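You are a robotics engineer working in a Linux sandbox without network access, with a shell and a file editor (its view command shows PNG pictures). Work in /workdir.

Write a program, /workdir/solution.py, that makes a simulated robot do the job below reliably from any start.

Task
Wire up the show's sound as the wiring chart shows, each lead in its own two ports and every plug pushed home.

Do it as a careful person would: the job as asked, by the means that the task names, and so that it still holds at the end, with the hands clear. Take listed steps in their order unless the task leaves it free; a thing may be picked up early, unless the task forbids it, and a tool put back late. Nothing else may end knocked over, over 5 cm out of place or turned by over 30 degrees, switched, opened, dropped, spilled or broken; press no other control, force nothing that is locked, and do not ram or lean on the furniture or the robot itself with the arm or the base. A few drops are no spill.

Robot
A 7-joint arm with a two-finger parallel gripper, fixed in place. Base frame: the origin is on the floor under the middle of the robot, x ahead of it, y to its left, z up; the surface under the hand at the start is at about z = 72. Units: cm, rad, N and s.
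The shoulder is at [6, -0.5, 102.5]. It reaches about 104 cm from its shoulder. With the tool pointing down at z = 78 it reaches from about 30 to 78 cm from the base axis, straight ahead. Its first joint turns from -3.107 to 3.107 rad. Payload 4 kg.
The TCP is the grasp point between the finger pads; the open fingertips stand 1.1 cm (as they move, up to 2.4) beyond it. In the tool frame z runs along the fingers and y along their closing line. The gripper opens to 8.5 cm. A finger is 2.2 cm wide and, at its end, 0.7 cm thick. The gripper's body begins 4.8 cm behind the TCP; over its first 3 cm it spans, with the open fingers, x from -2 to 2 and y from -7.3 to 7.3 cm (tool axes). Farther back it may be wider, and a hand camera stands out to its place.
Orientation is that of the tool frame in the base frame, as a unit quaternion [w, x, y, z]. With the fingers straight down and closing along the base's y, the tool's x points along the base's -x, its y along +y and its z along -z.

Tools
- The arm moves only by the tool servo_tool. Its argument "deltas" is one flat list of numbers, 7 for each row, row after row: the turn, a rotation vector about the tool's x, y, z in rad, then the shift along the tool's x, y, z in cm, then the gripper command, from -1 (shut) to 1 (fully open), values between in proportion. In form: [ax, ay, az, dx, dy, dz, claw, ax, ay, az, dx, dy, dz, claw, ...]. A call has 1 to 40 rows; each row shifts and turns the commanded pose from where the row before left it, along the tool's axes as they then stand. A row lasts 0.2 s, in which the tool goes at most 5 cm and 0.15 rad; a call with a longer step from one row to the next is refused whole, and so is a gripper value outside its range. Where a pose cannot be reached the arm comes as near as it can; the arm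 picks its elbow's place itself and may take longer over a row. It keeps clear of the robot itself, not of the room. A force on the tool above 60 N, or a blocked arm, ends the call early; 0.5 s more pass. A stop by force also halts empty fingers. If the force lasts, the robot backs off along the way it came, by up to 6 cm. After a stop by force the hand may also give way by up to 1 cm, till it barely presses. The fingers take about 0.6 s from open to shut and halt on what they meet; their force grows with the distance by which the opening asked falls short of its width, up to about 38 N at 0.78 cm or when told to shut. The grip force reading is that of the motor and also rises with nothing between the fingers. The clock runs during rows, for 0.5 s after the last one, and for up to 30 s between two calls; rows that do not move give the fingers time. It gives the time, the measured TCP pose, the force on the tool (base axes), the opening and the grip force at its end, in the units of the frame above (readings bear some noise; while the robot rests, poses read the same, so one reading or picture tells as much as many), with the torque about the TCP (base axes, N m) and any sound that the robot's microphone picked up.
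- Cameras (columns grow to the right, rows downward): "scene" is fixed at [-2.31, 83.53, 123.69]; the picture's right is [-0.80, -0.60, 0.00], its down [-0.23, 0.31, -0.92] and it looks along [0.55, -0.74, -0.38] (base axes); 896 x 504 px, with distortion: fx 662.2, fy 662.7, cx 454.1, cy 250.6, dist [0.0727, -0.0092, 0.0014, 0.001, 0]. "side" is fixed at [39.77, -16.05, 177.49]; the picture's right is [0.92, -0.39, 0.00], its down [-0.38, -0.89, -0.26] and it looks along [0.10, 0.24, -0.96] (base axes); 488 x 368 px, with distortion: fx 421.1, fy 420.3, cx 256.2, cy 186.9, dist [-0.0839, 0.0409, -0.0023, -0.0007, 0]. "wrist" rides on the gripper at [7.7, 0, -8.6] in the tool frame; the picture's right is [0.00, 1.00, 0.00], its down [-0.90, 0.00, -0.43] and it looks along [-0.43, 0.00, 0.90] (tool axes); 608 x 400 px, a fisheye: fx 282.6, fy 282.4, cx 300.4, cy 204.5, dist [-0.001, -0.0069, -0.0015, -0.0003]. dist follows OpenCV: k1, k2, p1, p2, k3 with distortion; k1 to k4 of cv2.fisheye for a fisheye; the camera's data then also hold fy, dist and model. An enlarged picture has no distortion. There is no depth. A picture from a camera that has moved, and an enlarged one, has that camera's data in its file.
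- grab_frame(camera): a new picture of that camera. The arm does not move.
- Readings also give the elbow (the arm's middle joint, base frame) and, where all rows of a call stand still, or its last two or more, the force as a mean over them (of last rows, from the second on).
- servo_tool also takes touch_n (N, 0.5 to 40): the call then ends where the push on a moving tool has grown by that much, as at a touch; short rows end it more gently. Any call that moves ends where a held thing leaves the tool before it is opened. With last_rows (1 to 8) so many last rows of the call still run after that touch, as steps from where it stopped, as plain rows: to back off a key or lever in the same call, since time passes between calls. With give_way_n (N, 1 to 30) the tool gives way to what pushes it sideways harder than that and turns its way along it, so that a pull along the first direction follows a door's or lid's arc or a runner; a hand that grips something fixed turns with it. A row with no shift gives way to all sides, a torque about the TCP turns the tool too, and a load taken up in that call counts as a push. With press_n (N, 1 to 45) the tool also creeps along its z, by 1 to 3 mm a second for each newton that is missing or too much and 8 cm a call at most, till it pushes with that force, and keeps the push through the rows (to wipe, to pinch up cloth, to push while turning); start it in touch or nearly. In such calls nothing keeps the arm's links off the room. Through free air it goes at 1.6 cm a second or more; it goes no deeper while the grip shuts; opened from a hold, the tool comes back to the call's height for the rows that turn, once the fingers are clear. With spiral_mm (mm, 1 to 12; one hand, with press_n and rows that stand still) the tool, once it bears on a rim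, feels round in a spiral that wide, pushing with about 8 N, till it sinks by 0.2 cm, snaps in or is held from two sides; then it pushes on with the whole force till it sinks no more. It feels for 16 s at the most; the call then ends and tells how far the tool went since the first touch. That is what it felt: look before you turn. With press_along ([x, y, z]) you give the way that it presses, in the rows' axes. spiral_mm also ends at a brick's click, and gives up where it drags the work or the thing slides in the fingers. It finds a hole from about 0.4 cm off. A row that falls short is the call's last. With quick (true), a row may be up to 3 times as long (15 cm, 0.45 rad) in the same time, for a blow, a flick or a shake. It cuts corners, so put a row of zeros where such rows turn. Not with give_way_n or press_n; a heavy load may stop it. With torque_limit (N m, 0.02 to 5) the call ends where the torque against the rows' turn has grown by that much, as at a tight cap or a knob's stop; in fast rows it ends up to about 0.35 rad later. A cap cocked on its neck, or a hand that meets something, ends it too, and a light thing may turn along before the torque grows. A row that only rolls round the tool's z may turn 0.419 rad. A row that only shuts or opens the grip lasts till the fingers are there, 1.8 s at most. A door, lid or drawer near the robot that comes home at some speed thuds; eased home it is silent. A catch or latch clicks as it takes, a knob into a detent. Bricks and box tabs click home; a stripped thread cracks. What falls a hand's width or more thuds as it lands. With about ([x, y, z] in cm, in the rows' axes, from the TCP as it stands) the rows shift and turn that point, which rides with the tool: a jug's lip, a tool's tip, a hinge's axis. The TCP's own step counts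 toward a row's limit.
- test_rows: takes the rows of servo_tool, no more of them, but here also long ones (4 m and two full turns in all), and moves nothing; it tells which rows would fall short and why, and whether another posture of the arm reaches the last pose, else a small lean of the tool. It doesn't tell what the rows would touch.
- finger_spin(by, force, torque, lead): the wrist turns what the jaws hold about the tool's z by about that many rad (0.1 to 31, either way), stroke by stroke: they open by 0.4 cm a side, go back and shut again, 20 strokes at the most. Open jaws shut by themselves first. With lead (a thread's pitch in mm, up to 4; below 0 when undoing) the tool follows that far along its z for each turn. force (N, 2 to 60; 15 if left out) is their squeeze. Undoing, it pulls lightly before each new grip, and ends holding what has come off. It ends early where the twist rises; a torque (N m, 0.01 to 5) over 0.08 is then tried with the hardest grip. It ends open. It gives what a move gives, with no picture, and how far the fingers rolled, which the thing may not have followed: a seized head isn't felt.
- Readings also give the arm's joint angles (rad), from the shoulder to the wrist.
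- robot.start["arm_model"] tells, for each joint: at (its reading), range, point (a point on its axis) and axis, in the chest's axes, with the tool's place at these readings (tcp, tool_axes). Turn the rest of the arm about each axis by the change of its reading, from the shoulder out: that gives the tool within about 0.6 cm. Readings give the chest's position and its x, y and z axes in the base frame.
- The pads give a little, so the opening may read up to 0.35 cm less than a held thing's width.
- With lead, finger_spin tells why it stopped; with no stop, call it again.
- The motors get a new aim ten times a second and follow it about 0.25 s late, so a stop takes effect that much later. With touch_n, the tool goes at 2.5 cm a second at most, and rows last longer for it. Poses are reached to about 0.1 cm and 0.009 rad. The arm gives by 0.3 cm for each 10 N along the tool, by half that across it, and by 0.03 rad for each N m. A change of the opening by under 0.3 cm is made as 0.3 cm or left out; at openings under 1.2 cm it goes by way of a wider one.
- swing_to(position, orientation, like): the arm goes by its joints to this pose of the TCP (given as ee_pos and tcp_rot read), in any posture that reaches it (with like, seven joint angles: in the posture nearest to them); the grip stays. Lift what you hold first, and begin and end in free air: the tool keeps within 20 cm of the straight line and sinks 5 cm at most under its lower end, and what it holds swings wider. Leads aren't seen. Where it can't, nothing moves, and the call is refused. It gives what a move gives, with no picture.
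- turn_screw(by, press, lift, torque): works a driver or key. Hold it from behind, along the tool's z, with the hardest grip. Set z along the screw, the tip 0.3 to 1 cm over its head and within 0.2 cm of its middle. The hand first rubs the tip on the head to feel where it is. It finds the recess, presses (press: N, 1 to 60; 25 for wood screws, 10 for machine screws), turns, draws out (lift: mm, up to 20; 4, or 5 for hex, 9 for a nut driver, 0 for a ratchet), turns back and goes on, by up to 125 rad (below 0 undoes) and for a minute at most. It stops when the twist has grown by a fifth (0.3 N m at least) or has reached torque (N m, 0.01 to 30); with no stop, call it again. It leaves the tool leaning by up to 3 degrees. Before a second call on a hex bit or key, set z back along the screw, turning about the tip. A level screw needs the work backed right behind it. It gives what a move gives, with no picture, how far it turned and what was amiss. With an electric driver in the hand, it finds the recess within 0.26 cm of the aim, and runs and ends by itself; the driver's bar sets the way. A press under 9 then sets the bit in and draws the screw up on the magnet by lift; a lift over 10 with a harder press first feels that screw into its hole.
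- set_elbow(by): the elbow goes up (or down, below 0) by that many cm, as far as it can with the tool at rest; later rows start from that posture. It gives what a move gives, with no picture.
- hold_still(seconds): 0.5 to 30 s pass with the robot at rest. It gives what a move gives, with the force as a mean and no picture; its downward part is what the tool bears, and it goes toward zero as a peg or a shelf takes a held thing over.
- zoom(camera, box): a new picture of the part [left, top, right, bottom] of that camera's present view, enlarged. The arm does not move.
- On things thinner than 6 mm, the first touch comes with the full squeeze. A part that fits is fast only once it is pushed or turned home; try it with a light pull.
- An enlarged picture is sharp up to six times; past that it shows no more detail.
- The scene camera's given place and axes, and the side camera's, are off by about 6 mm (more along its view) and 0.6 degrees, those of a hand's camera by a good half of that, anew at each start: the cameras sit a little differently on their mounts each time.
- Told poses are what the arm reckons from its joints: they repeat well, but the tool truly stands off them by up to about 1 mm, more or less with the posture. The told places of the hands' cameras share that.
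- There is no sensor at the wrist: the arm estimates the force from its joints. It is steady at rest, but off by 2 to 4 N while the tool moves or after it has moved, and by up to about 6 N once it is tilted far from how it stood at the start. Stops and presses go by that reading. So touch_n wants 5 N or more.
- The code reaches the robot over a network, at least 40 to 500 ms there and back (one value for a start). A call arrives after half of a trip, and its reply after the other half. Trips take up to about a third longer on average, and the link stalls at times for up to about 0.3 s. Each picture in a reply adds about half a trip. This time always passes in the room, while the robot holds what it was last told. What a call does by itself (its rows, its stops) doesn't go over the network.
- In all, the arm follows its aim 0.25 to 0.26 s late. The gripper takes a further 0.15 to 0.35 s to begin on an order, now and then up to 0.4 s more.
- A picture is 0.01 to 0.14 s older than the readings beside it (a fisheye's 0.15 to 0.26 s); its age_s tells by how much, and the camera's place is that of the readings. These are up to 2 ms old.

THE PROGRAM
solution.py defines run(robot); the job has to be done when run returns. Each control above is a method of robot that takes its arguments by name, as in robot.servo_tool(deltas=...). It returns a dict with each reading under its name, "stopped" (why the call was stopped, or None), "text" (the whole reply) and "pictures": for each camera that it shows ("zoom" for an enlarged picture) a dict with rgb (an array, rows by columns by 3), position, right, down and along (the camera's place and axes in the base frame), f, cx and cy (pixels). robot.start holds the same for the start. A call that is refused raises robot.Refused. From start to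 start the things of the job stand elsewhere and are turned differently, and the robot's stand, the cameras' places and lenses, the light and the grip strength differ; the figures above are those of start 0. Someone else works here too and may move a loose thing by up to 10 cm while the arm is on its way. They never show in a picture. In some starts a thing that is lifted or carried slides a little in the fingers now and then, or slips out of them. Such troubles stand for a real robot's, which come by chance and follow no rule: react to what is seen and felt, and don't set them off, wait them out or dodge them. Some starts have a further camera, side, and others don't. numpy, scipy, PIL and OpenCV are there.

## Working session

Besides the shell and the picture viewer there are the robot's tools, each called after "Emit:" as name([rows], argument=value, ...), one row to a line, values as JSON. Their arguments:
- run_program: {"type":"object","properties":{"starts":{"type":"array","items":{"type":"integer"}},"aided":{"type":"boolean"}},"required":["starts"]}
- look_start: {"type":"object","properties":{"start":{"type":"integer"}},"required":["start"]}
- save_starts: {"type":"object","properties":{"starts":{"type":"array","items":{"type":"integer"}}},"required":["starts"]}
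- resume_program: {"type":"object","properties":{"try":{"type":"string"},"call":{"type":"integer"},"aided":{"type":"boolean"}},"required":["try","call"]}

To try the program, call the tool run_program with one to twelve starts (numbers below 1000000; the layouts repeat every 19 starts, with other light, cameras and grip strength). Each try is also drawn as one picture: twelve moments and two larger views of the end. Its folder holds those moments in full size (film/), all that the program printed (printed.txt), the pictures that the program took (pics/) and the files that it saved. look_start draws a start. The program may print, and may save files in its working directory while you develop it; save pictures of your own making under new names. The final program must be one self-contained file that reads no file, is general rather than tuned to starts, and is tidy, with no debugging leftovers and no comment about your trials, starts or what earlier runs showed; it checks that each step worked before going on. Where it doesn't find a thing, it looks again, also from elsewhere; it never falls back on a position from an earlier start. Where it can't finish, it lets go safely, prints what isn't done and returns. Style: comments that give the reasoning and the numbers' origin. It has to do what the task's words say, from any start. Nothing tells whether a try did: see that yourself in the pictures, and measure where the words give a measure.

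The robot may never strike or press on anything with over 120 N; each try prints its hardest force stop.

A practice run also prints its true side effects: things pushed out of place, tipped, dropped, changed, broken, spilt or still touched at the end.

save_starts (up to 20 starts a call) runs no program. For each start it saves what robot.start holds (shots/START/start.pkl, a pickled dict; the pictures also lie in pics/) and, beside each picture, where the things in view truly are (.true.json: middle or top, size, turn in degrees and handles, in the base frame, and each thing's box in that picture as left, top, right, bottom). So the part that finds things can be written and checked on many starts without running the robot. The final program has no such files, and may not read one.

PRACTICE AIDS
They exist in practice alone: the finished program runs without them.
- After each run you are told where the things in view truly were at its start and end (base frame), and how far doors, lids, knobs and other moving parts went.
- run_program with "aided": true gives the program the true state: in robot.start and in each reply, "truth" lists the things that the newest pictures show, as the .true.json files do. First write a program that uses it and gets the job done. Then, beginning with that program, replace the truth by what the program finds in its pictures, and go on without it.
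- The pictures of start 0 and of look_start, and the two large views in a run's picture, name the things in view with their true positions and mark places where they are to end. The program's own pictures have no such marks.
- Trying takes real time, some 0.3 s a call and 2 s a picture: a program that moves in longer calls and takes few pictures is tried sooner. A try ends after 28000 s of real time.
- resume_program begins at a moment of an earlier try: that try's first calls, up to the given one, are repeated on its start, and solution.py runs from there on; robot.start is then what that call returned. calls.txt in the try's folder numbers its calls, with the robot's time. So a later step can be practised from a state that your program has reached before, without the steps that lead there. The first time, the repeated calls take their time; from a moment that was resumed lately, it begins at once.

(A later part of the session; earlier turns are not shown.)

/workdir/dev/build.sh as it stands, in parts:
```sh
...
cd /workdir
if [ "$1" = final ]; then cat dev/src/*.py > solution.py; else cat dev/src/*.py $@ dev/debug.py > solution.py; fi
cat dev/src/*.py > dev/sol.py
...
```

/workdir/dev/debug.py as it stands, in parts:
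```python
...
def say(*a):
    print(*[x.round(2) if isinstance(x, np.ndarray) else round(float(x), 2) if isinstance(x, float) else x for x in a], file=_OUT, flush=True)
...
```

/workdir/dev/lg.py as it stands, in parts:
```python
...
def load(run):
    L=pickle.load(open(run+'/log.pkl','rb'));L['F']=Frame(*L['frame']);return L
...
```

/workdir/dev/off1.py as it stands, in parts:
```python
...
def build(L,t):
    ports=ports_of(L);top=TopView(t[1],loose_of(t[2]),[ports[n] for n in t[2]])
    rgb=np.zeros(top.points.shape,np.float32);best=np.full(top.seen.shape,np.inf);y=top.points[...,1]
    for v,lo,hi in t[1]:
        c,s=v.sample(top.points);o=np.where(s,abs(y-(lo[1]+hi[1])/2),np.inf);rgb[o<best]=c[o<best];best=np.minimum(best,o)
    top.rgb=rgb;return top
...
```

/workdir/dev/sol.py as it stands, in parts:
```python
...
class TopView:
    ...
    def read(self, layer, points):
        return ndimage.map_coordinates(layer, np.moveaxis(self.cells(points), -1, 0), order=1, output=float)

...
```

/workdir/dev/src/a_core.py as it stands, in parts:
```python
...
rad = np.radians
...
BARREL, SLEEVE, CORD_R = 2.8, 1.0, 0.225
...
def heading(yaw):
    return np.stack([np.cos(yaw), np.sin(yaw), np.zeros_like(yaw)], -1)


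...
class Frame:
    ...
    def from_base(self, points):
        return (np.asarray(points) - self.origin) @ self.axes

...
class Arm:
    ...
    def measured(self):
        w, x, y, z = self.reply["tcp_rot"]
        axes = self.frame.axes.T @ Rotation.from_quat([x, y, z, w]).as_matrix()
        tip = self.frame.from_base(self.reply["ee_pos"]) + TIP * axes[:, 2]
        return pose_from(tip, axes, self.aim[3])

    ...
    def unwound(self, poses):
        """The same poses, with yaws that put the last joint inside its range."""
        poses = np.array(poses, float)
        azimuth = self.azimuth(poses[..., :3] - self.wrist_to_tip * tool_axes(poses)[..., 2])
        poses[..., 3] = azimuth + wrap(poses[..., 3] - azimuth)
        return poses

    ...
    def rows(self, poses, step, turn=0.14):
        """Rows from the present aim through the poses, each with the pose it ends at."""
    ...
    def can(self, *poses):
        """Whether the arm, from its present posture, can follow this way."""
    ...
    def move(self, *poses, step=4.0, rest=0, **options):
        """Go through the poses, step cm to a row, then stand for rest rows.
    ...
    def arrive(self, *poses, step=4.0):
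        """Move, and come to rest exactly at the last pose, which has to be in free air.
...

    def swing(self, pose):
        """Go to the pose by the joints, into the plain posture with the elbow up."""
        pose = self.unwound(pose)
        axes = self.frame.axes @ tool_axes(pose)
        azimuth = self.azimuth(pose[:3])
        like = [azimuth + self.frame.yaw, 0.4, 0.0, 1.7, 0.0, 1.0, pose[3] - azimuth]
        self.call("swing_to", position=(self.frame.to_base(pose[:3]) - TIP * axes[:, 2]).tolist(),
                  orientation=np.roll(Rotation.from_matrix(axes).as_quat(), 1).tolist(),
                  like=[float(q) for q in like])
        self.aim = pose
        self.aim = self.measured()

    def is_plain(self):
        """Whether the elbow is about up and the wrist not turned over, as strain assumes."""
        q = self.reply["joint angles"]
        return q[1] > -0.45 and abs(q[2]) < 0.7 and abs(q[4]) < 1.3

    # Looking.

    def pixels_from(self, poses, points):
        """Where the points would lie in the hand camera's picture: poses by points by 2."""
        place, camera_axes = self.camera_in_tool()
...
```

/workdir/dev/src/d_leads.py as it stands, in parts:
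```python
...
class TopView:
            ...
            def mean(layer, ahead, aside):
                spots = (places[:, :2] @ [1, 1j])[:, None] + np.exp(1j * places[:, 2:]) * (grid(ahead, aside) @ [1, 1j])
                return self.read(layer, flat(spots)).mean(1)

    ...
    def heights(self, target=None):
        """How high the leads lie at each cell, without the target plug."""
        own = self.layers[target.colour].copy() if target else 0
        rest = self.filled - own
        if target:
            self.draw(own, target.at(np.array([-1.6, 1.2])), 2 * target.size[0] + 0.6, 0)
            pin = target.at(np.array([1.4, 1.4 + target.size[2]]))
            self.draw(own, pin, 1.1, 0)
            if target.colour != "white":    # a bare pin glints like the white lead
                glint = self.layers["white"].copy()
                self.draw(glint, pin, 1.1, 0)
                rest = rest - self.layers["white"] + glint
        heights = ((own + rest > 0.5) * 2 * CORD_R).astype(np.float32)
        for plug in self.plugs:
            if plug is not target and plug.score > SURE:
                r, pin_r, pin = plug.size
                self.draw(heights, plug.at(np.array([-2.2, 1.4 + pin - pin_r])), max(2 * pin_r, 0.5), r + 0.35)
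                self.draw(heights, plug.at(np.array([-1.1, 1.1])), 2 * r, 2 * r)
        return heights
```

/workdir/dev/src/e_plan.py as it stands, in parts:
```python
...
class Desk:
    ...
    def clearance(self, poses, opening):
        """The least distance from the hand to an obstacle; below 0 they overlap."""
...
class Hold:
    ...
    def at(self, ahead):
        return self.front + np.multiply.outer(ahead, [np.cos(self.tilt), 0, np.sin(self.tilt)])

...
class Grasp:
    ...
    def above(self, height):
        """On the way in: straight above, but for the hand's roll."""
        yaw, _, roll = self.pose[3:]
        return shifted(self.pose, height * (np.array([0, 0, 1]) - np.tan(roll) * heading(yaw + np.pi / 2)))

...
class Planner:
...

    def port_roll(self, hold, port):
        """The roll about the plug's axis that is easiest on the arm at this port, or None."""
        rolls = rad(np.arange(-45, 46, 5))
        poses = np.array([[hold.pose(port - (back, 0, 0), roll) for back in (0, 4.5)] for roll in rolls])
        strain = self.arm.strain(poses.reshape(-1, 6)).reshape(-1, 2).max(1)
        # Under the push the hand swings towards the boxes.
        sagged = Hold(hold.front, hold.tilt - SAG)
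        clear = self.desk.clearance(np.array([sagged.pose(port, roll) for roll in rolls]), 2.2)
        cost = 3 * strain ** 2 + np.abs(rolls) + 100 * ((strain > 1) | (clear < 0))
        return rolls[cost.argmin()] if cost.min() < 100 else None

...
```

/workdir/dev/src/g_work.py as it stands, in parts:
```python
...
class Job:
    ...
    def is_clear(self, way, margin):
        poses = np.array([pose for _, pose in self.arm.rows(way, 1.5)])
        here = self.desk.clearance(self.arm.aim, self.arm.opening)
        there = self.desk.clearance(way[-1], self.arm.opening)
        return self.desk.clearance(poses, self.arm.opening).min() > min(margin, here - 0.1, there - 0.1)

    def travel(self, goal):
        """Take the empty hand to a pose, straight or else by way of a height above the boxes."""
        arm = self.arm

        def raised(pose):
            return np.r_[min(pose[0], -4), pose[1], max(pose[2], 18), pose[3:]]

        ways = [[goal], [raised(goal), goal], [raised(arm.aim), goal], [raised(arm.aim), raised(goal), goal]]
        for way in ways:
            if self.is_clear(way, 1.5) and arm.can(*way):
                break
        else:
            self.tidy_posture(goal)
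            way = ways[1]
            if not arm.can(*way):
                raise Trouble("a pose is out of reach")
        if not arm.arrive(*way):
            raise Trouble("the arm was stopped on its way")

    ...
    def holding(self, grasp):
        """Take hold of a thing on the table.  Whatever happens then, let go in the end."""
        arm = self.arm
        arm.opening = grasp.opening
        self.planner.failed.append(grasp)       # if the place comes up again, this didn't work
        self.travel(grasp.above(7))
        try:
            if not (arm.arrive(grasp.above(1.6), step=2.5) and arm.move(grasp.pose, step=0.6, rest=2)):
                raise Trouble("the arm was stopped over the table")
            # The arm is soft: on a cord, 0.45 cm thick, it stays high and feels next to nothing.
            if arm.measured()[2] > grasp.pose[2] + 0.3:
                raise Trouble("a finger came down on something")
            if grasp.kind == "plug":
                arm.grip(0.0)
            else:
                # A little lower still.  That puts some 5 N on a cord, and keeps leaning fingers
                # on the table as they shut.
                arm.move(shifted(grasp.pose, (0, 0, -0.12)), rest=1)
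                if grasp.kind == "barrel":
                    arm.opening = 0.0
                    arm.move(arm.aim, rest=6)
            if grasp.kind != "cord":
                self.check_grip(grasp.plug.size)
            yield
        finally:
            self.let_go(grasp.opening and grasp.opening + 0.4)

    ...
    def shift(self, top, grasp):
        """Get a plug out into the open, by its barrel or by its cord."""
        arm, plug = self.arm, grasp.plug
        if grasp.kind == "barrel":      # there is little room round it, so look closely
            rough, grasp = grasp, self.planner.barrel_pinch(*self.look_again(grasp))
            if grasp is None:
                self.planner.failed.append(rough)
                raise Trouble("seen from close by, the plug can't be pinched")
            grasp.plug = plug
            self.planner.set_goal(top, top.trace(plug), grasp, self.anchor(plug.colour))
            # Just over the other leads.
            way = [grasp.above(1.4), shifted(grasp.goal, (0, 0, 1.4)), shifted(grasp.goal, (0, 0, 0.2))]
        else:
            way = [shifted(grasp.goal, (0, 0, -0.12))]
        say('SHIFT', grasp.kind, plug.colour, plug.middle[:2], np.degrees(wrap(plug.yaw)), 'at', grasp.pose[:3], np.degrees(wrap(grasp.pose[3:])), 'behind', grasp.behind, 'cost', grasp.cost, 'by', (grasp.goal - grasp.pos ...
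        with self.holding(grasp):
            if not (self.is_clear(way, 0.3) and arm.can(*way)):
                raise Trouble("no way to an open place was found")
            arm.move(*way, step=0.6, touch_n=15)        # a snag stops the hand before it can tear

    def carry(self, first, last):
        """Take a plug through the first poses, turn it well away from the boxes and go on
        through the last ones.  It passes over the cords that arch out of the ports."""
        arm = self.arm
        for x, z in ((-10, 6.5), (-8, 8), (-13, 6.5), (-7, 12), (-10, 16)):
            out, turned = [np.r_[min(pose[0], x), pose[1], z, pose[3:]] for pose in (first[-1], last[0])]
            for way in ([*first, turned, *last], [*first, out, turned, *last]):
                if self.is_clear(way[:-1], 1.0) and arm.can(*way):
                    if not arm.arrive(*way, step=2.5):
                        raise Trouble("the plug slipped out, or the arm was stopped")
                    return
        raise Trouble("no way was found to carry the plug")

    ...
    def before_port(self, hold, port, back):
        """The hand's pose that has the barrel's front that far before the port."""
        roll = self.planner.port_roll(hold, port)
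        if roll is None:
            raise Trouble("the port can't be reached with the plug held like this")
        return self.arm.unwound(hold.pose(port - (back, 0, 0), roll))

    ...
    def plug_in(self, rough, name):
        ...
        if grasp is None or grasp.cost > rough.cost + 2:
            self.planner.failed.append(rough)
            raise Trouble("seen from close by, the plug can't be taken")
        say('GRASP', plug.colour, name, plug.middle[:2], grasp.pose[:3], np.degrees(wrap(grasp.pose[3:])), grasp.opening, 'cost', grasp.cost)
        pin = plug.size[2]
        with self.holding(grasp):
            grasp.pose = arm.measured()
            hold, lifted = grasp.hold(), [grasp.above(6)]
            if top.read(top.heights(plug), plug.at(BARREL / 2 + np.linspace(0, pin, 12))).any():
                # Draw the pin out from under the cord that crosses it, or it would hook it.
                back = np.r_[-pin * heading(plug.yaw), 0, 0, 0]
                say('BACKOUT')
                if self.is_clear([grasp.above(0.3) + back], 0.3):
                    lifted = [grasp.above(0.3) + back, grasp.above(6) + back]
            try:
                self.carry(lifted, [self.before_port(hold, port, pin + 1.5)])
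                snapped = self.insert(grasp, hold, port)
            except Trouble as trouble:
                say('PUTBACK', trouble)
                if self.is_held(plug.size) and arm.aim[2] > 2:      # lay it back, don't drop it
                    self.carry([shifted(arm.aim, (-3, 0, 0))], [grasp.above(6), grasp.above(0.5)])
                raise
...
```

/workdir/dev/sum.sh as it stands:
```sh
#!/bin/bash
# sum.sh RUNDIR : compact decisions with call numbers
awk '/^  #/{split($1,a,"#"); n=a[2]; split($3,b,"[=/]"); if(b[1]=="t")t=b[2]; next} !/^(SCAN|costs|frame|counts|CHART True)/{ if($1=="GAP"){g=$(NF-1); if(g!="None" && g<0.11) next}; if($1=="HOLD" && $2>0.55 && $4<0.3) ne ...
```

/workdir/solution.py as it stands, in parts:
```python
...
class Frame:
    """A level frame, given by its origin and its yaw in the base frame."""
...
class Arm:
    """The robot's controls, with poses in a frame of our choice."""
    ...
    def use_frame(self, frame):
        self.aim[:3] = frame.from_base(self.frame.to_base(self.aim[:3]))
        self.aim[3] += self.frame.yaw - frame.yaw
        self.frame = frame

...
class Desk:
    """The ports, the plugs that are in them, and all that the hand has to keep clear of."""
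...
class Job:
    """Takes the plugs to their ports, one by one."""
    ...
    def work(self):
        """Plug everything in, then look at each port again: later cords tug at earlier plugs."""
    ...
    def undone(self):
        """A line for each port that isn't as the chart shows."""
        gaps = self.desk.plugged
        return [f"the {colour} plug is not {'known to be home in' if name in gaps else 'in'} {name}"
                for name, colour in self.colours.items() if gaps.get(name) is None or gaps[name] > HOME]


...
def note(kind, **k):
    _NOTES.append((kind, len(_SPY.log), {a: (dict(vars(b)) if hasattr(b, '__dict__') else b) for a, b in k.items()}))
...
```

```bash
cd /workdir; for s in 6 7 8 12 13; do echo == $s; dev/sum.sh runs/018_start$s 150 | grep -vE "GRASP.*cost 0\.[0-9]$"; done
```

```text
== 6
#86 t127 SHIFT cord green [-2.9 -16.2] 90.5 at [-3.0 -20.1 0.2] [-3.5 0 0] behind 3.9 cost 0.9 by [-5 0] 0.0
#146 t234 NOSNAP [0.9 0.2 -0.7]
#151 t240 GAP HOST OUT 0.4 0.715384
#156 t258 AGAIN True
#172 t278 SHIFT cord red [-8.1 15.7] -82.7 at [-8.5 19.5 0.2] [97.2 0 0] behind 3.9 cost 1.7 by [-11 -9] 0.0
#194 t319 GRASP red MIXER IN 2 [-16.1 16.8] [-15.9 17.3 0.3] [-99.1 17 0] 2.2 cost 1.3
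#309 t516 GRASP yellow MIXER IN 1 [-3.7 10.4] [-4.0 11.1 0.4] [-56.8 13 6] 2.2 cost 1.5
#336 t563 GRASP blue GUEST OUT [-24.0 14.7] [-23.9 15.2 0.3] [-95.1 17 0] 2.2 cost 1.3
#388 t651 SHIFT cord white [-20.6 -20.3] 129.2 at [-18.2 -23.3 0.2] [-97.7 0 0] behind 3.9 cost 1.0 by [3 2] 0.0
#439 t738 GRASP white MIXER A [-24.4 -18.8] [-24.3 -19.3 0.5] [98.9 13 9] 2.4 cost 1.0
#447 t751 PUTBACK the port can't be reached with the plug held like this
#451 t762 TROUBLE the port can't be reached with the plug held like this
#475 t803 SHIFT barrel white [-25.0 -18.3] 105.5 at [-25 -18.3 0.1] [-74.4 0 -8] behind 0.0 cost 0.8 by [4 3] 15.0
== 7
#61 t71 SHIFT barrel green [-5.2 -15.2] 109.8 at [-5.2 -15.2 0.1] [109.5 0 -8] behind 0.0 cost 0.8 by [-3 -2] 0.0
#110 t137 SHIFT cord green [-2.1 -14.7] 82.7 at [-2.9 -19.0 0.2] [7.2 0 0] behind 4.4 cost 0.9 by [-6 0] 0.0
#190 t248 SHIFT cord yellow [-3.8 13.5] -78.4 at [-5.4 17.1 0.2] [20.5 0 0] behind 3.9 cost 1.4 by [-4 -2] 0.0
#384 t512 GRASP blue MIXER IN 3 [-18.9 20.2] [-19.2 20.6 0.4] [-58.4 13 6] 2.2 cost 1.1
#389 t519 TROUBLE a finger came down on something
#411 t551 SHIFT barrel blue [-19.9 19.3] -92.8 at [-19.9 19.3 -0.0] [88.4 0 0] behind 0.0 cost 0.8 by [2 -3] 45.0
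#475 t649 SHIFT cord white [-21.6 -9.7] 113.5 at [-19.9 -13.2 0.2] [112.5 0 0] behind 3.9 cost 0.9 by [3 2] 0.0
== 8
#93 t119 SHIFT cord yellow [-2.2 7.9] -59.5 at [-4.2 11.3 0.2] [6.9 0 0] behind 3.9 cost 0.9 by [-6 0] 0.0
#181 t252 SHIFT cord green [-3.5 -16.3] 78.9 at [-4.4 -20.1 0.2] [6.4 0 0] behind 3.9 cost 0.8 by [-4 0] 0.0
#278 t396 HOLD 0.765103 change 0.3 tilt 13.1 [2.2 0 0.5]
#300 t427 GRASP red HOST OUT [-20.2 21.9] [-20.1 22.4 0.3] [-106.1 13 -3] 2.2 cost 1.3
#305 t436 BACKOUT
#329 t473 GRASP red MIXER IN 2 [-13.5 25.8] [-13.5 26.3 0.4] [-91.0 13 6] 2.2 cost 1.5
#418 t607 SHIFT cord blue [-22.4 16.6] -70.1 at [-23.8 20.8 0.2] [106.8 0 0] behind 4.4 cost 1.1 by [1 -6] 0.0
== 12
#70 t96 HOLD 0.7592115 change 0.4 tilt 17.6 [1.7 0 0.5]
#88 t122 SHIFT cord green [-3.7 -11.6] 78.7 at [-4.6 -15.4 0.2] [-15.2 0 0] behind 3.9 cost 0.8 by [-4 0] 0.0
#142 t208 GRASP yellow STOVE OUT [-6.9 9.9] [-6.7 10.3 0.4] [-115.5 13 6] 2.2 cost 1.4
#166 t246 SHIFT cord yellow [-3.7 8.7] -94.1 at [-3.7 12.6 0.2] [3.8 0 0] behind 3.9 cost 1.1 by [-4 -1] 0.0
#225 t336 PUTBACK the plug slipped out, or the arm was stopped
#227 t339 TROUBLE the plug slipped out, or the arm was stopped
#247 t368 GRASP red HOST OUT [-14.0 17.7] [-14.4 18.3 0.4] [-60 17 -3] 2.2 cost 1.2
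#252 t376 TROUBLE a finger came down on something
#265 t394 GRASP red HOST OUT [-9.3 20.2] [-9.6 20.6 0.3] [-52.1 13 3] 2.2 cost 1.3
#270 t402 BACKOUT
#298 t445 BACKOUT
== 13
#64 t66 GRASP yellow STOVE OUT [-5.6 7.3] [-5.5 7.8 0.4] [-92.8 13 6] 2.2 cost 1.3
#91 t102 SHIFT cord yellow [-2.0 7.7] -71.3 at [-3.0 11.4 0.2] [10.6 0 0] behind 3.9 cost 0.9 by [-6 0] 0.0
#171 t213 SHIFT cord green [-3.6 -11.3] 105.2 at [-3.2 -15.2 0.2] [-12.2 0 0] behind 3.9 cost 1.5 by [-4 15] 0.0
#282 t372 GRASP red HOST OUT [-10.5 18.1] [-10.4 18.6 0.4] [-102.1 13 6] 2.2 cost 1.0
#287 t380 TROUBLE a finger came down on something
#304 t400 GRASP red HOST OUT [-13.8 19.0] [-13.7 19.5 0.4] [-105.8 13 -6] 2.2 cost 1.1
#311 t412 TROUBLE the fingers are 0.4 cm apart, not 1.2
#321 t424 SHIFT cord red [-13.0 18.9] -97.2 at [-12.4 22.8 0.2] [-11.2 0 0] behind 3.9 cost 1.7 by [0 5] 0.0
#369 t491 GRASP red MIXER IN 2 [-10.4 20.0] [-10.3 20.5 0.3] [-103.0 17 0] 2.2 cost 1.1
#374 t499 BACKOUT
```

```bash
cd /workdir; cp -r dev/src dev/src_v3; python3 - <<'E'
import re,glob
import numpy as np
out={}
for f in sorted(glob.glob('runs/01[68]_*/debug.txt')):
    L=open(f).read().split('\n')
    for i,l in enumerate(L):
        if l.startswith(('GRASP','SHIFT')):
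            br=re.findall(r'\[([^\]]*)\]',l); p=[float(x) for x in br[1].split()]
            kind='plug' if l[0]=='G' else l.split()[1]
            zs=[]
            for m in L[i+1:i+12]:
                if m.startswith('  #') and ' servo ' in m:
                    b=re.findall(r'\[([^\]]*)\]',m); zs.append(([float(x) for x in b[0].split()],[float(x) for x in b[2].split()]))
            k=[j for j,(z,F) in enumerate(zs) if z[2]<p[2]+1.1]
            if k: out.setdefault(kind,[]).append(round(zs[k[0]][0][2]-p[2],2))
for k,v in out.items(): print(k,len(v),np.percentile(v,[0,10,50,90]).round(2),sorted(v)[-12:])
E
```

```text
plug 208 [-0.07 -0.04  0.01  0.08] [0.1, 0.11, 0.11, 0.11, 0.12, 0.18, 0.29, 0.4, 0.47, 0.53, 0.6, 0.61]
barrel 39 [-0.02 -0.01  0.04  0.18] [0.07, 0.1, 0.11, 0.11, 0.12, 0.13, 0.13, 0.17, 0.23, 0.28, 0.62, 0.84]
cord 31 [0.01 0.04 0.13 0.17] [0.13, 0.14, 0.14, 0.14, 0.15, 0.16, 0.16, 0.16, 0.17, 0.38, 0.42, 0.79]
```

```bash
cd /workdir; python3 - <<'E'
import re
def sub(f,a,b):
    p='dev/src/'+f; s=open(p).read(); assert s.count(a)==1,(f,a,s.count(a)); open(p,'w').write(s.replace(a,b))
sub('a_core.py','''    def swing(self, pose):
        """Go to the pose by the joints, into the plain posture with the elbow up."""
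        pose = self.unwound(pose)
''','''    def swing(self, pose):
        """Go to the pose by the joints, into the plain posture with the elbow up.

        Close to the robot the wrist may have turned over.  Turning it back takes the hand
        round a cone as wide as the wrist is bent, and a wide one is refused.  It is then done
        high above the chart, with the fingers along the forearm.
        """
        try:
            self.swing_direct(pose)
        except self.robot.Refused:
            azimuth = self.azimuth(pose[:3])
            tip = self.frame.from_base(self.shoulder) + 41 * heading(azimuth)
            straight = np.r_[tip[:2], 42, azimuth, rad(50), 0]
            if self.can(straight):
                self.move(straight)
            self.swing_direct(straight)
            self.swing_direct(pose)

    def swing_direct(self, pose):
        pose = self.unwound(pose)
''')
sub('a_core.py','''        return q[1] > -0.45 and abs(q[2]) < 0.7 and abs(q[4]) < 1.3''','''        return q[1] > -0.45 and abs(q[2]) < 0.7 and abs(q[4]) < 1.3''')
sub('d_leads.py','''        heights = ((own + rest > 0.5) * 2 * CORD_R).astype(np.float32)
''','''        heights = ((own + rest > 0.5) * 2 * CORD_R).astype(np.float32)
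        if target:
            # A cord that crosses the barrel is stiff enough to stay high on either side.
            axis = target.at(np.linspace(-BARREL / 2, BARREL / 2, 15))
            crossed = axis[self.read(rest, axis) > 0.5]
            if len(crossed):
                distance = np.linalg.norm((self.points - crossed.mean(0))[..., :2], axis=2)
                heights += (heights > 0) * np.maximum(2 * target.size[0] - 0.25 * distance, 0)
''')
sub('e_plan.py','''    def port_roll(self, hold, port):
        """The roll about the plug's axis that is easiest on the arm at this port, or None."""
''','''    def port_roll(self, hold, port, slack=0.0):
        """The roll about the plug's axis that is easiest on the arm at this port, or None.

        slack eases the limits, for a plug that is already in the hand.
        """
''')
sub('e_plan.py','''100 * ((strain > 1) | (clear < 0))
''','''np.maximum(-clear, 0)
        cost += 100 * ((strain > 1 + slack) | (clear < -slack))
''')
sub('g_work.py','''        roll = self.planner.port_roll(hold, port)
''','''        roll = self.planner.port_roll(hold, port, slack=0.4)
''')
sub('g_work.py','''        poses = np.array([pose for _, pose in self.arm.rows(way, 1.5)])
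        here = self.desk.clearance(self.arm.aim, self.arm.opening)
        there = self.desk.clearance(way[-1], self.arm.opening)
        return self.desk.clearance(poses, self.arm.opening).min() > min(margin, here - 0.1, there - 0.1)
''','''        """Whether the hand keeps that margin through the poses, or what it has at their ends."""
        poses = np.concatenate([np.linspace(a, b, 2 + int(np.linalg.norm((b - a) * (1, 1, 1, 12, 12, 12)) / 1.5))
                                for a, b in zip(way, way[1:])])
        clear = self.desk.clearance(poses, self.arm.opening)
        return clear.min() > min(margin, clear[0] - 0.1, clear[-1] - 0.1)
''')
sub('g_work.py','if self.is_clear(way, 1.5) and','if self.is_clear([arm.aim, *way], 1.5) and')
sub('g_work.py','if not (self.is_clear(way, 0.3) and','if not (self.is_clear([arm.aim, *way], 0.3) and')
sub('g_work.py','''            for way in ([*first, turned, *last], [*first, out, turned, *last]):
                if self.is_clear(way[:-1], 1.0) and arm.can(*way):
                    if not arm.arrive(*way, step=2.5):
''','''            for middle in ([turned], [out, turned]):
                way = [*first, *middle, *last]
                if self.is_clear([first[-1], *middle, last[0]], 1.0) and arm.can(*way):
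                    if not arm.arrive(*way, step=2.5):
''')
sub('g_work.py','''            if top.read(top.heights(plug), plug.at(BARREL / 2 + np.linspace(0, pin, 12))).any():
                # Draw the pin out from under the cord that crosses it, or it would hook it.
                back = np.r_[-pin * heading(plug.yaw), 0, 0, 0]
                say('BACKOUT')
                if self.is_clear([grasp.above(0.3) + back], 0.3):
''','''            from_tip = np.arange(0, pin + 1, 0.1)
            crossed = from_tip[top.read(top.heights(plug), plug.at(BARREL / 2 + pin - from_tip)) > 0]
            if len(crossed):
                # Draw the pin out from under the cord that crosses it, or it would hook it.
                back = np.r_[-(crossed.max() + 0.7) * heading(plug.yaw), 0, 0, 0]
                say('BACKOUT', back[:2])
                if self.is_clear([arm.aim, grasp.above(0.3) + back], 0.3):
''')
sub('g_work.py','''            # The arm is soft: on a cord, 0.45 cm thick, it stays high and feels next to nothing.
            if arm.measured()[2] > grasp.pose[2] + 0.3:
''','''            # The arm is soft: on a cord, 0.45 cm thick, it stays high and feels next to nothing.
            if arm.measured()[2] > grasp.pose[2] + (0.3 if grasp.kind == "cord" else 0.2):
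''')
E
cat dev/t5.py; cat dev/build.sh; sed -n 505,512p runs/018_start4/calls.txt | cut -c1-150; sed -n 142,147p runs/018_start10/calls.txt | cut -c1-150; cat dev/off3.py
```

```text
import os
WIRING = {"red": ("HOST OUT", "MIXER IN 2"), "blue": ("GUEST OUT", "MIXER IN 3"), "yellow": ("STOVE OUT", "MIXER IN 1"),
          "white": ("MIXER A", "RECORDER A"), "green": ("MIXER B", "RECORDER B"), "orange": ("MIXER MON", "SPEAKER IN")}
STEPS = 34
_n = int(os.getcwd().split('start')[-1].split('/')[0]) if 'start' in os.getcwd() else 0
if _n == 5: PUSH = 9
#!/bin/bash
# build.sh [test-file]  -> solution.py with harness ; build.sh final -> clean
cd /workdir
if [ "$1" = final ]; then cat dev/src/*.py > solution.py; else cat dev/src/*.py $@ dev/debug.py > solution.py; fi
cat dev/src/*.py > dev/sol.py
python3 -m py_compile solution.py && wc -l solution.py
505 800.0 s servo_tool
506 800.3 s zoom
507 800.9 s test_rows
508 804.6 s servo_tool
509 804.9 s test_rows
510 806.4 s servo_tool
511 807.1 s test_rows
512 810.8 s servo_tool
142 190.0 s zoom
143 190.4 s test_rows
144 192.9 s servo_tool
145 193.0 s test_rows
146 194.4 s servo_tool
147 194.7 s test_rows
from off1 import *
for a in sys.argv[1:]:
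    r,n=a.split(':');L=load('runs/0%s_start%s'%tuple(r.split('s')));arm=arm_of(L);desk=Desk(ports_of(L));P=Planner(arm,desk)
    t=[t for t in tops(L) if t[0]<=int(n) and len(t[1])>1][-1];desk.plugged=t[2];top=build(L,t);out=[];t1=time.time()
    for p in top.plugs:
        op=[n for n in W[p.colour] if n not in t[2]];an=[desk.ports[n] for n in W[p.colour] if n in t[2]]
        g=P.for_plugging(top,p,desk.ports[max(op,key=lambda n:abs(desk.ports[n][1]))])
        if g is None or g.cost>2:
            s=P.for_shifting(top,p,an[0] if an else None);o=s and s.goal-s.pose
            out.append('%s(%.1f,%.0f) d%s %s'%(p.colour[0],p.middle[0],np.degrees(wrap(p.yaw)),g and round(g.cost,1),s and '%s c%.1f b%.1f r%.0f >%.0f,%.0f,%.0f'%(s.kind[0],s.cost,s.behind,np.degrees(s.pose[5]),o[0],o[1],np.degrees(o[3]))))
    print(a,'%.1fs'%(time.time()-t1),' | '.join(out))
```

```bash
cd /workdir; cat > dev/t5.py <<'E'

WIRING = {"red": ("HOST OUT", "MIXER IN 2"), "blue": ("GUEST OUT", "MIXER IN 3"), "yellow": ("STOVE OUT", "MIXER IN 1"),
          "white": ("MIXER A", "RECORDER A"), "green": ("MIXER B", "RECORDER B"), "orange": ("MIXER MON", "SPEAKER IN")}
STEPS = 40
E
cat > dev/resume.sh <<'E'
#!/bin/bash
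# resume.sh RUN CALL STEPS : build a solution.py that goes on with the job from that call
cd /workdir
cat > dev/t6.py <<F

def run(robot):
    import pickle
    L = pickle.load(open('/workdir/runs/$1/log.pkl', 'rb')); now = robot.start; robot.start = L['start']
    arm = Arm(robot); arm.use_frame(Frame(*L['frame'])); arm.mount = L['mount']; arm.reply = now
    arm.aim = arm.unwound(arm.measured()); arm.opening = now['opening'] * (now['opening'] > 0.3)
    desk = Desk([k['ports'] for kd, n, k in L['notes'] if kd == 'ports'][0]); note('ports', ports=desk.ports)
    for kd, n, k in L['notes']:
        if kd == 'seat' and n <= $2: desk.plugged[k['name']] = 0.0
    global STEPS; STEPS = $3
    job = Job(arm, desk, WIRING); job.troubles = ${4:-0}; job.work(); print(job.undone())
F
dev/build.sh dev/t5.py dev/t6.py
E
chmod +x dev/resume.sh; dev/resume.sh 018_start4 508 2; python3 dev/off3.py 18s10:379 18s10:404 18s10:478 18s10:690
```

```text
1771 solution.py
18s10:379 0.7s r(-11.6,-73) d13.5 c c2.2 b8.4 r0 >-7,9,0
18s10:404 0.6s r(-11.6,-72) dNone c c2.2 b8.4 r0 >-7,9,0
18s10:478 0.1s 
18s10:690 0.0s 
```

Emit:
resume_program(try="018_start4", call=508)

```text
start 4: the program ran to its end; ended at 912 s after 74 calls; force stops 0; side effects: none; picture: runs/019_start4/film.png
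truly, at the start (base frame, cm): red lead middle [53.0, -37.8, 72.4]; red plug middle [38.8, -34.0, 72.6], turned -51.0 degrees; red plug middle [37.9, -37.7, 72.6], turned 72.0 degrees; blue lead middle [60.3, -21.2, 72.3]; blue plug middle [45.5, -24.4, 72.6], turned 101.0 degrees; blue plug middle [46.8, -28.0, 72.6], turned 63.0 degrees; yellow lead middle [66.2, -32.8, 72.3]; yellow plug middle [51.2, -34.9, 72.6], turned -74.0 degrees; yellow plug middle [52.2, -38.5, 72.6], turned 62.0 degrees; white lead middle [19.3, -24.0, 72.3]; white plug middle [34.2, -20.0, 72.7], turned 99.0 degrees; white plug middle [35.3, -23.6, 72.7], turned -69.0 degrees; green lead middle [10.7, -38.4, 72.4]; green plug middle [26.6, -38.5, 72.7], turned 91.0 degrees; green plug middle [26.0, -41.9, 72.7], turned 84.0 degrees; orange lead middle [7.1, -35.9, 72.7]
truly, at the end (base frame, cm): red lead middle [61.1, -37.2, 74.1]; red plug middle [75.5, -42.3, 76.0], turned 0.0 degrees; red plug middle [46.9, -42.3, 76.0], turned 0.0 degrees; blue lead middle [55.1, -30.2, 74.3]; blue plug middle [67.5, -42.3, 76.0], turned 179.0 degrees; blue plug middle [42.5, -42.3, 76.0], turned 2.0 degrees; yellow lead middle [57.1, -28.3, 73.7]; yellow plug middle [59.5, -42.3, 76.0], turned 179.0 degrees; yellow plug middle [51.3, -42.3, 76.0], turned 1.0 degrees; white lead middle [27.6, -29.1, 73.9]; white plug middle [19.2, -43.1, 76.0], turned -177.0 degrees; white plug middle [36.5, -43.1, 76.0], turned -112.0 degrees; green lead middle [15.4, -36.4, 74.0]; green plug middle [14.4, -43.1, 76.0], turned -1.0 degrees; green plug middle [32.1, -43.1, 76.0], turned -176.0 degrees; orange lead middle [10.1, -36.9, 74.9]
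[]
```

```bash
cd /workdir; head -16 runs/019_start4/debug.txt | cut -c1-190; dev/sum.sh runs/019_start4
```

```text
  #2 servo t=809/3 [-18.53 -30.94  26.38] [-0.  0. -0.] F[-1.  1.  1.] o=2.81 q=[-0.8 -0.1  0.6  2.1 -3.1 -1.2  2.9]  
  #4 servo t=811/4 [-18.53 -30.94  26.38] [-0.  0. -0.] F[-1.  1.  1.] o=2.81 q=[-0.8 -0.1  0.6  2.1 -3.1 -1.2  2.9]  
  #6 servo t=814/7 [ -2.87 -29.05  42.02] [ 7. 50. -0.] F[-2.  1. -1.] o=2.81 q=[-0.5 -0.5  0.5  2.2 -2.3 -0.8  2.3]  
  #7 swing t=829/16 [ -2.79 -29.12  42.04] [ 7. 50. -0.] F[-3.  2. -1.] o=2.81 q=[-1.6 -0.4 -0.   2.1 -0.2  0.5  0.2]  
  #8 swing t=832/18 [-18.57 -30.96  26.32] [-0. -0.  0.] F[-1.  1.  2.] o=2.81 q=[-1.6 -0.1 -0.1  2.1 -0.   1.2 -0.1]  
  #9 servo t=834/18 [-18.62 -31.01  26.36] [-0. -0.  0.] F[-1.  1.  1.] o=2.81 q=[-1.6 -0.1 -0.1  2.1 -0.   1.2 -0.1]  
  #10 zoom
  #12 servo t=838/22 [-20.52  -1.96  25.12] [-0. 10.  0.] F[-2.  0.  1.] o=2.81 q=[-1.1  0.2 -0.7  1.8  0.4  1.1 -1.3]  
  #13 zoom
  #15 servo t=841/24 [-20.53  20.96  25.14] [-0. 10.  0.] F[-2.  1.  1.] o=2.81 q=[-0.6  0.7 -0.6  1.1  0.6  1.4 -1.5]  
  #16 zoom
SCAN w(-19.5 -5.5 105 0.63)
  #18 servo t=846/29 [-18.   -11.35  14.16] [105.  10.  -0.] F[-2.  1.  1.] o=2.81 q=[-1.9  0.7 -1.4  2.1  0.7  0.8  0.4]  
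  #19 zoom
GRASP white MIXER A [-19.46  -5.52] [-19.32  -6.     0.35] [105.56  17.     0.  ] 2.4 cost 0.0
  #21 servo t=849/31 [-19.38  -6.1    7.41] [106.  17.  -0.] F[-1.  1. -1.] o=2.40 q=[-1.7  0.8 -1.1  2.2  1.   0.5  0.3]  
#19 t846 GRASP white MIXER A [-19.4 -5.5] [-19.3 -6 0.3] [105.5 17 0] 2.4 cost 0.0
```

```bash
cd /workdir; sed -i 's/+ 41 \* heading(azimuth)/+ 43 * heading(azimuth)/; s/azimuth, rad(50), 0\]/azimuth, rad(58), 0]/' dev/src/a_core.py; dev/resume.sh 018_start10 144 1
```

```text
1771 solution.py
```

Emit:
resume_program(try="018_start10", call=144)

```text
start 10: the program ran to its end; ended at 239 s after 29 calls; force stops 0; side effects: none; picture: runs/020_start10/film.png
truly, at the start (base frame, cm): red lead middle [64.2, -23.5, 72.3]; red plug middle [49.5, -27.2, 72.6], turned -59.0 degrees; red plug middle [50.9, -30.7, 72.6], turned 98.0 degrees; blue lead middle [56.5, -26.2, 72.6]; blue plug middle [41.9, -23.0, 72.6], turned 84.0 degrees; blue plug middle [41.7, -26.8, 72.6], turned -73.0 degrees; yellow lead middle [47.3, -35.5, 72.3]; yellow plug middle [32.3, -37.4, 72.6], turned -66.0 degrees; yellow plug middle [33.3, -41.1, 72.6], turned 67.0 degrees; white lead middle [13.3, -18.2, 72.3]; white plug middle [29.2, -19.6, 72.7], turned -99.0 degrees; white plug middle [28.4, -23.3, 72.7], turned -98.0 degrees; green lead middle [6.9, -39.1, 72.3]; green plug middle [22.5, -36.1, 72.7], turned 74.0 degrees; green plug middle [22.8, -39.9, 72.7], turned -77.0 degrees; orange lead middle [18.7, -31.7, 72.3]
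truly, at the end (base frame, cm): red lead middle [64.2, -23.4, 72.3]; red plug middle [49.5, -27.2, 72.6], turned 106.0 degrees; red plug middle [50.9, -30.7, 72.6], turned 94.0 degrees; blue lead middle [56.5, -26.0, 72.5]; blue plug middle [41.9, -23.0, 72.6], turned 85.0 degrees; blue plug middle [41.7, -26.8, 72.6], turned 77.0 degrees; yellow lead middle [51.8, -28.2, 73.9]; yellow plug middle [54.5, -42.3, 76.0], turned 6.0 degrees; yellow plug middle [46.3, -42.3, 76.0], turned 2.0 degrees; white lead middle [13.3, -18.2, 72.3]; white plug middle [29.2, -19.6, 72.7], turned -99.0 degrees; white plug middle [28.4, -23.3, 72.7], turned -98.0 degrees; green lead middle [1.9, -33.3, 73.0]; green plug middle [9.4, -43.1, 76.0], turned -180.0 degrees; green plug middle [17.8, -36.8, 72.7], turned -98.0 degrees; orange lead middle [18.7, -31.7, 72.3]
['the red plug is not in HOST OUT', 'the red plug is not in MIXER IN 2', 'the blue plug is not in GUEST OUT', 'the blue plug is not in MIXER IN 3', 'the white plug is not in MIXER A', 'the white plug is not in RECORDER A', 'the green plug is not in MIXER B', 'the orange plug is not in MIXER MON', 'the orange plug is not in SPEAKER IN']
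```

```bash
cd /workdir; head -9 runs/020_start10/debug.txt | cut -c1-190; dev/sum.sh runs/020_start10; dev/build.sh dev/t5.py
```

```text
  #2 servo t=195/2 [-17.95 -31.12  27.22] [-0.  0. -0.] F[ 2. -1. -2.] o=2.41 q=[-3.   0.5 -1.9  2.  -2.6 -1.3  2.5]  
  #4 servo t=196/2 [-17.95 -31.13  27.22] [-0.  0. -0.] F[ 2. -1. -2.] o=2.41 q=[-3.   0.5 -1.9  2.  -2.6 -1.3  2.5]  
  #6 servo t=199/4 [ -0.17 -32.54  41.99] [-5. 58.  0.] F[ 0.  0. -3.] o=2.41 q=[-2.8  0.9 -2.4  2.2 -1.6 -1.5  1.7]  
  #7 swing t=209/9 [ -0.17 -32.5   41.95] [-5. 58.  0.] F[ 1.  1. -1.] o=2.41 q=[-1.5 -0.4  0.1  2.3  0.3  0.2 -0.3]  
  #8 swing t=213/11 [-17.95 -31.01  27.18] [ 0.  0. -0.] F[ 2. -0. -0.] o=2.41 q=[-2.  -0.1 -0.3  2.  -0.   1.2  0.1]  
  #9 servo t=214/12 [-17.95 -31.14  27.2 ] [ 0. -0.  0.] F[ 1. -1. -1.] o=2.41 q=[-2.  -0.1 -0.3  2.  -0.   1.2  0.1]  
  #10 zoom
  #12 servo t=217/15 [-19.94  -2.12  26.14] [-0. 10.  0.] F[ 1. -2. -1.] o=2.41 q=[-1.3  0.2 -0.8  1.9  0.3  1.1 -1.2]  
  #14 servo t=219/16 [-19.94  -2.13  26.15] [-0. 10.  0.] F[ 1. -2. -1.] o=2.41 q=[-1.3  0.2 -0.8  1.9  0.3  1.1 -1.2]  
#20 t226 SHIFT cord green [-3.7 -13.8] 80.7 at [-4.4 -17.6 0.2] [12.2 0 0] behind 3.9 cost 1.4 by [-3 -4] 0.0
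1760 solution.py
```

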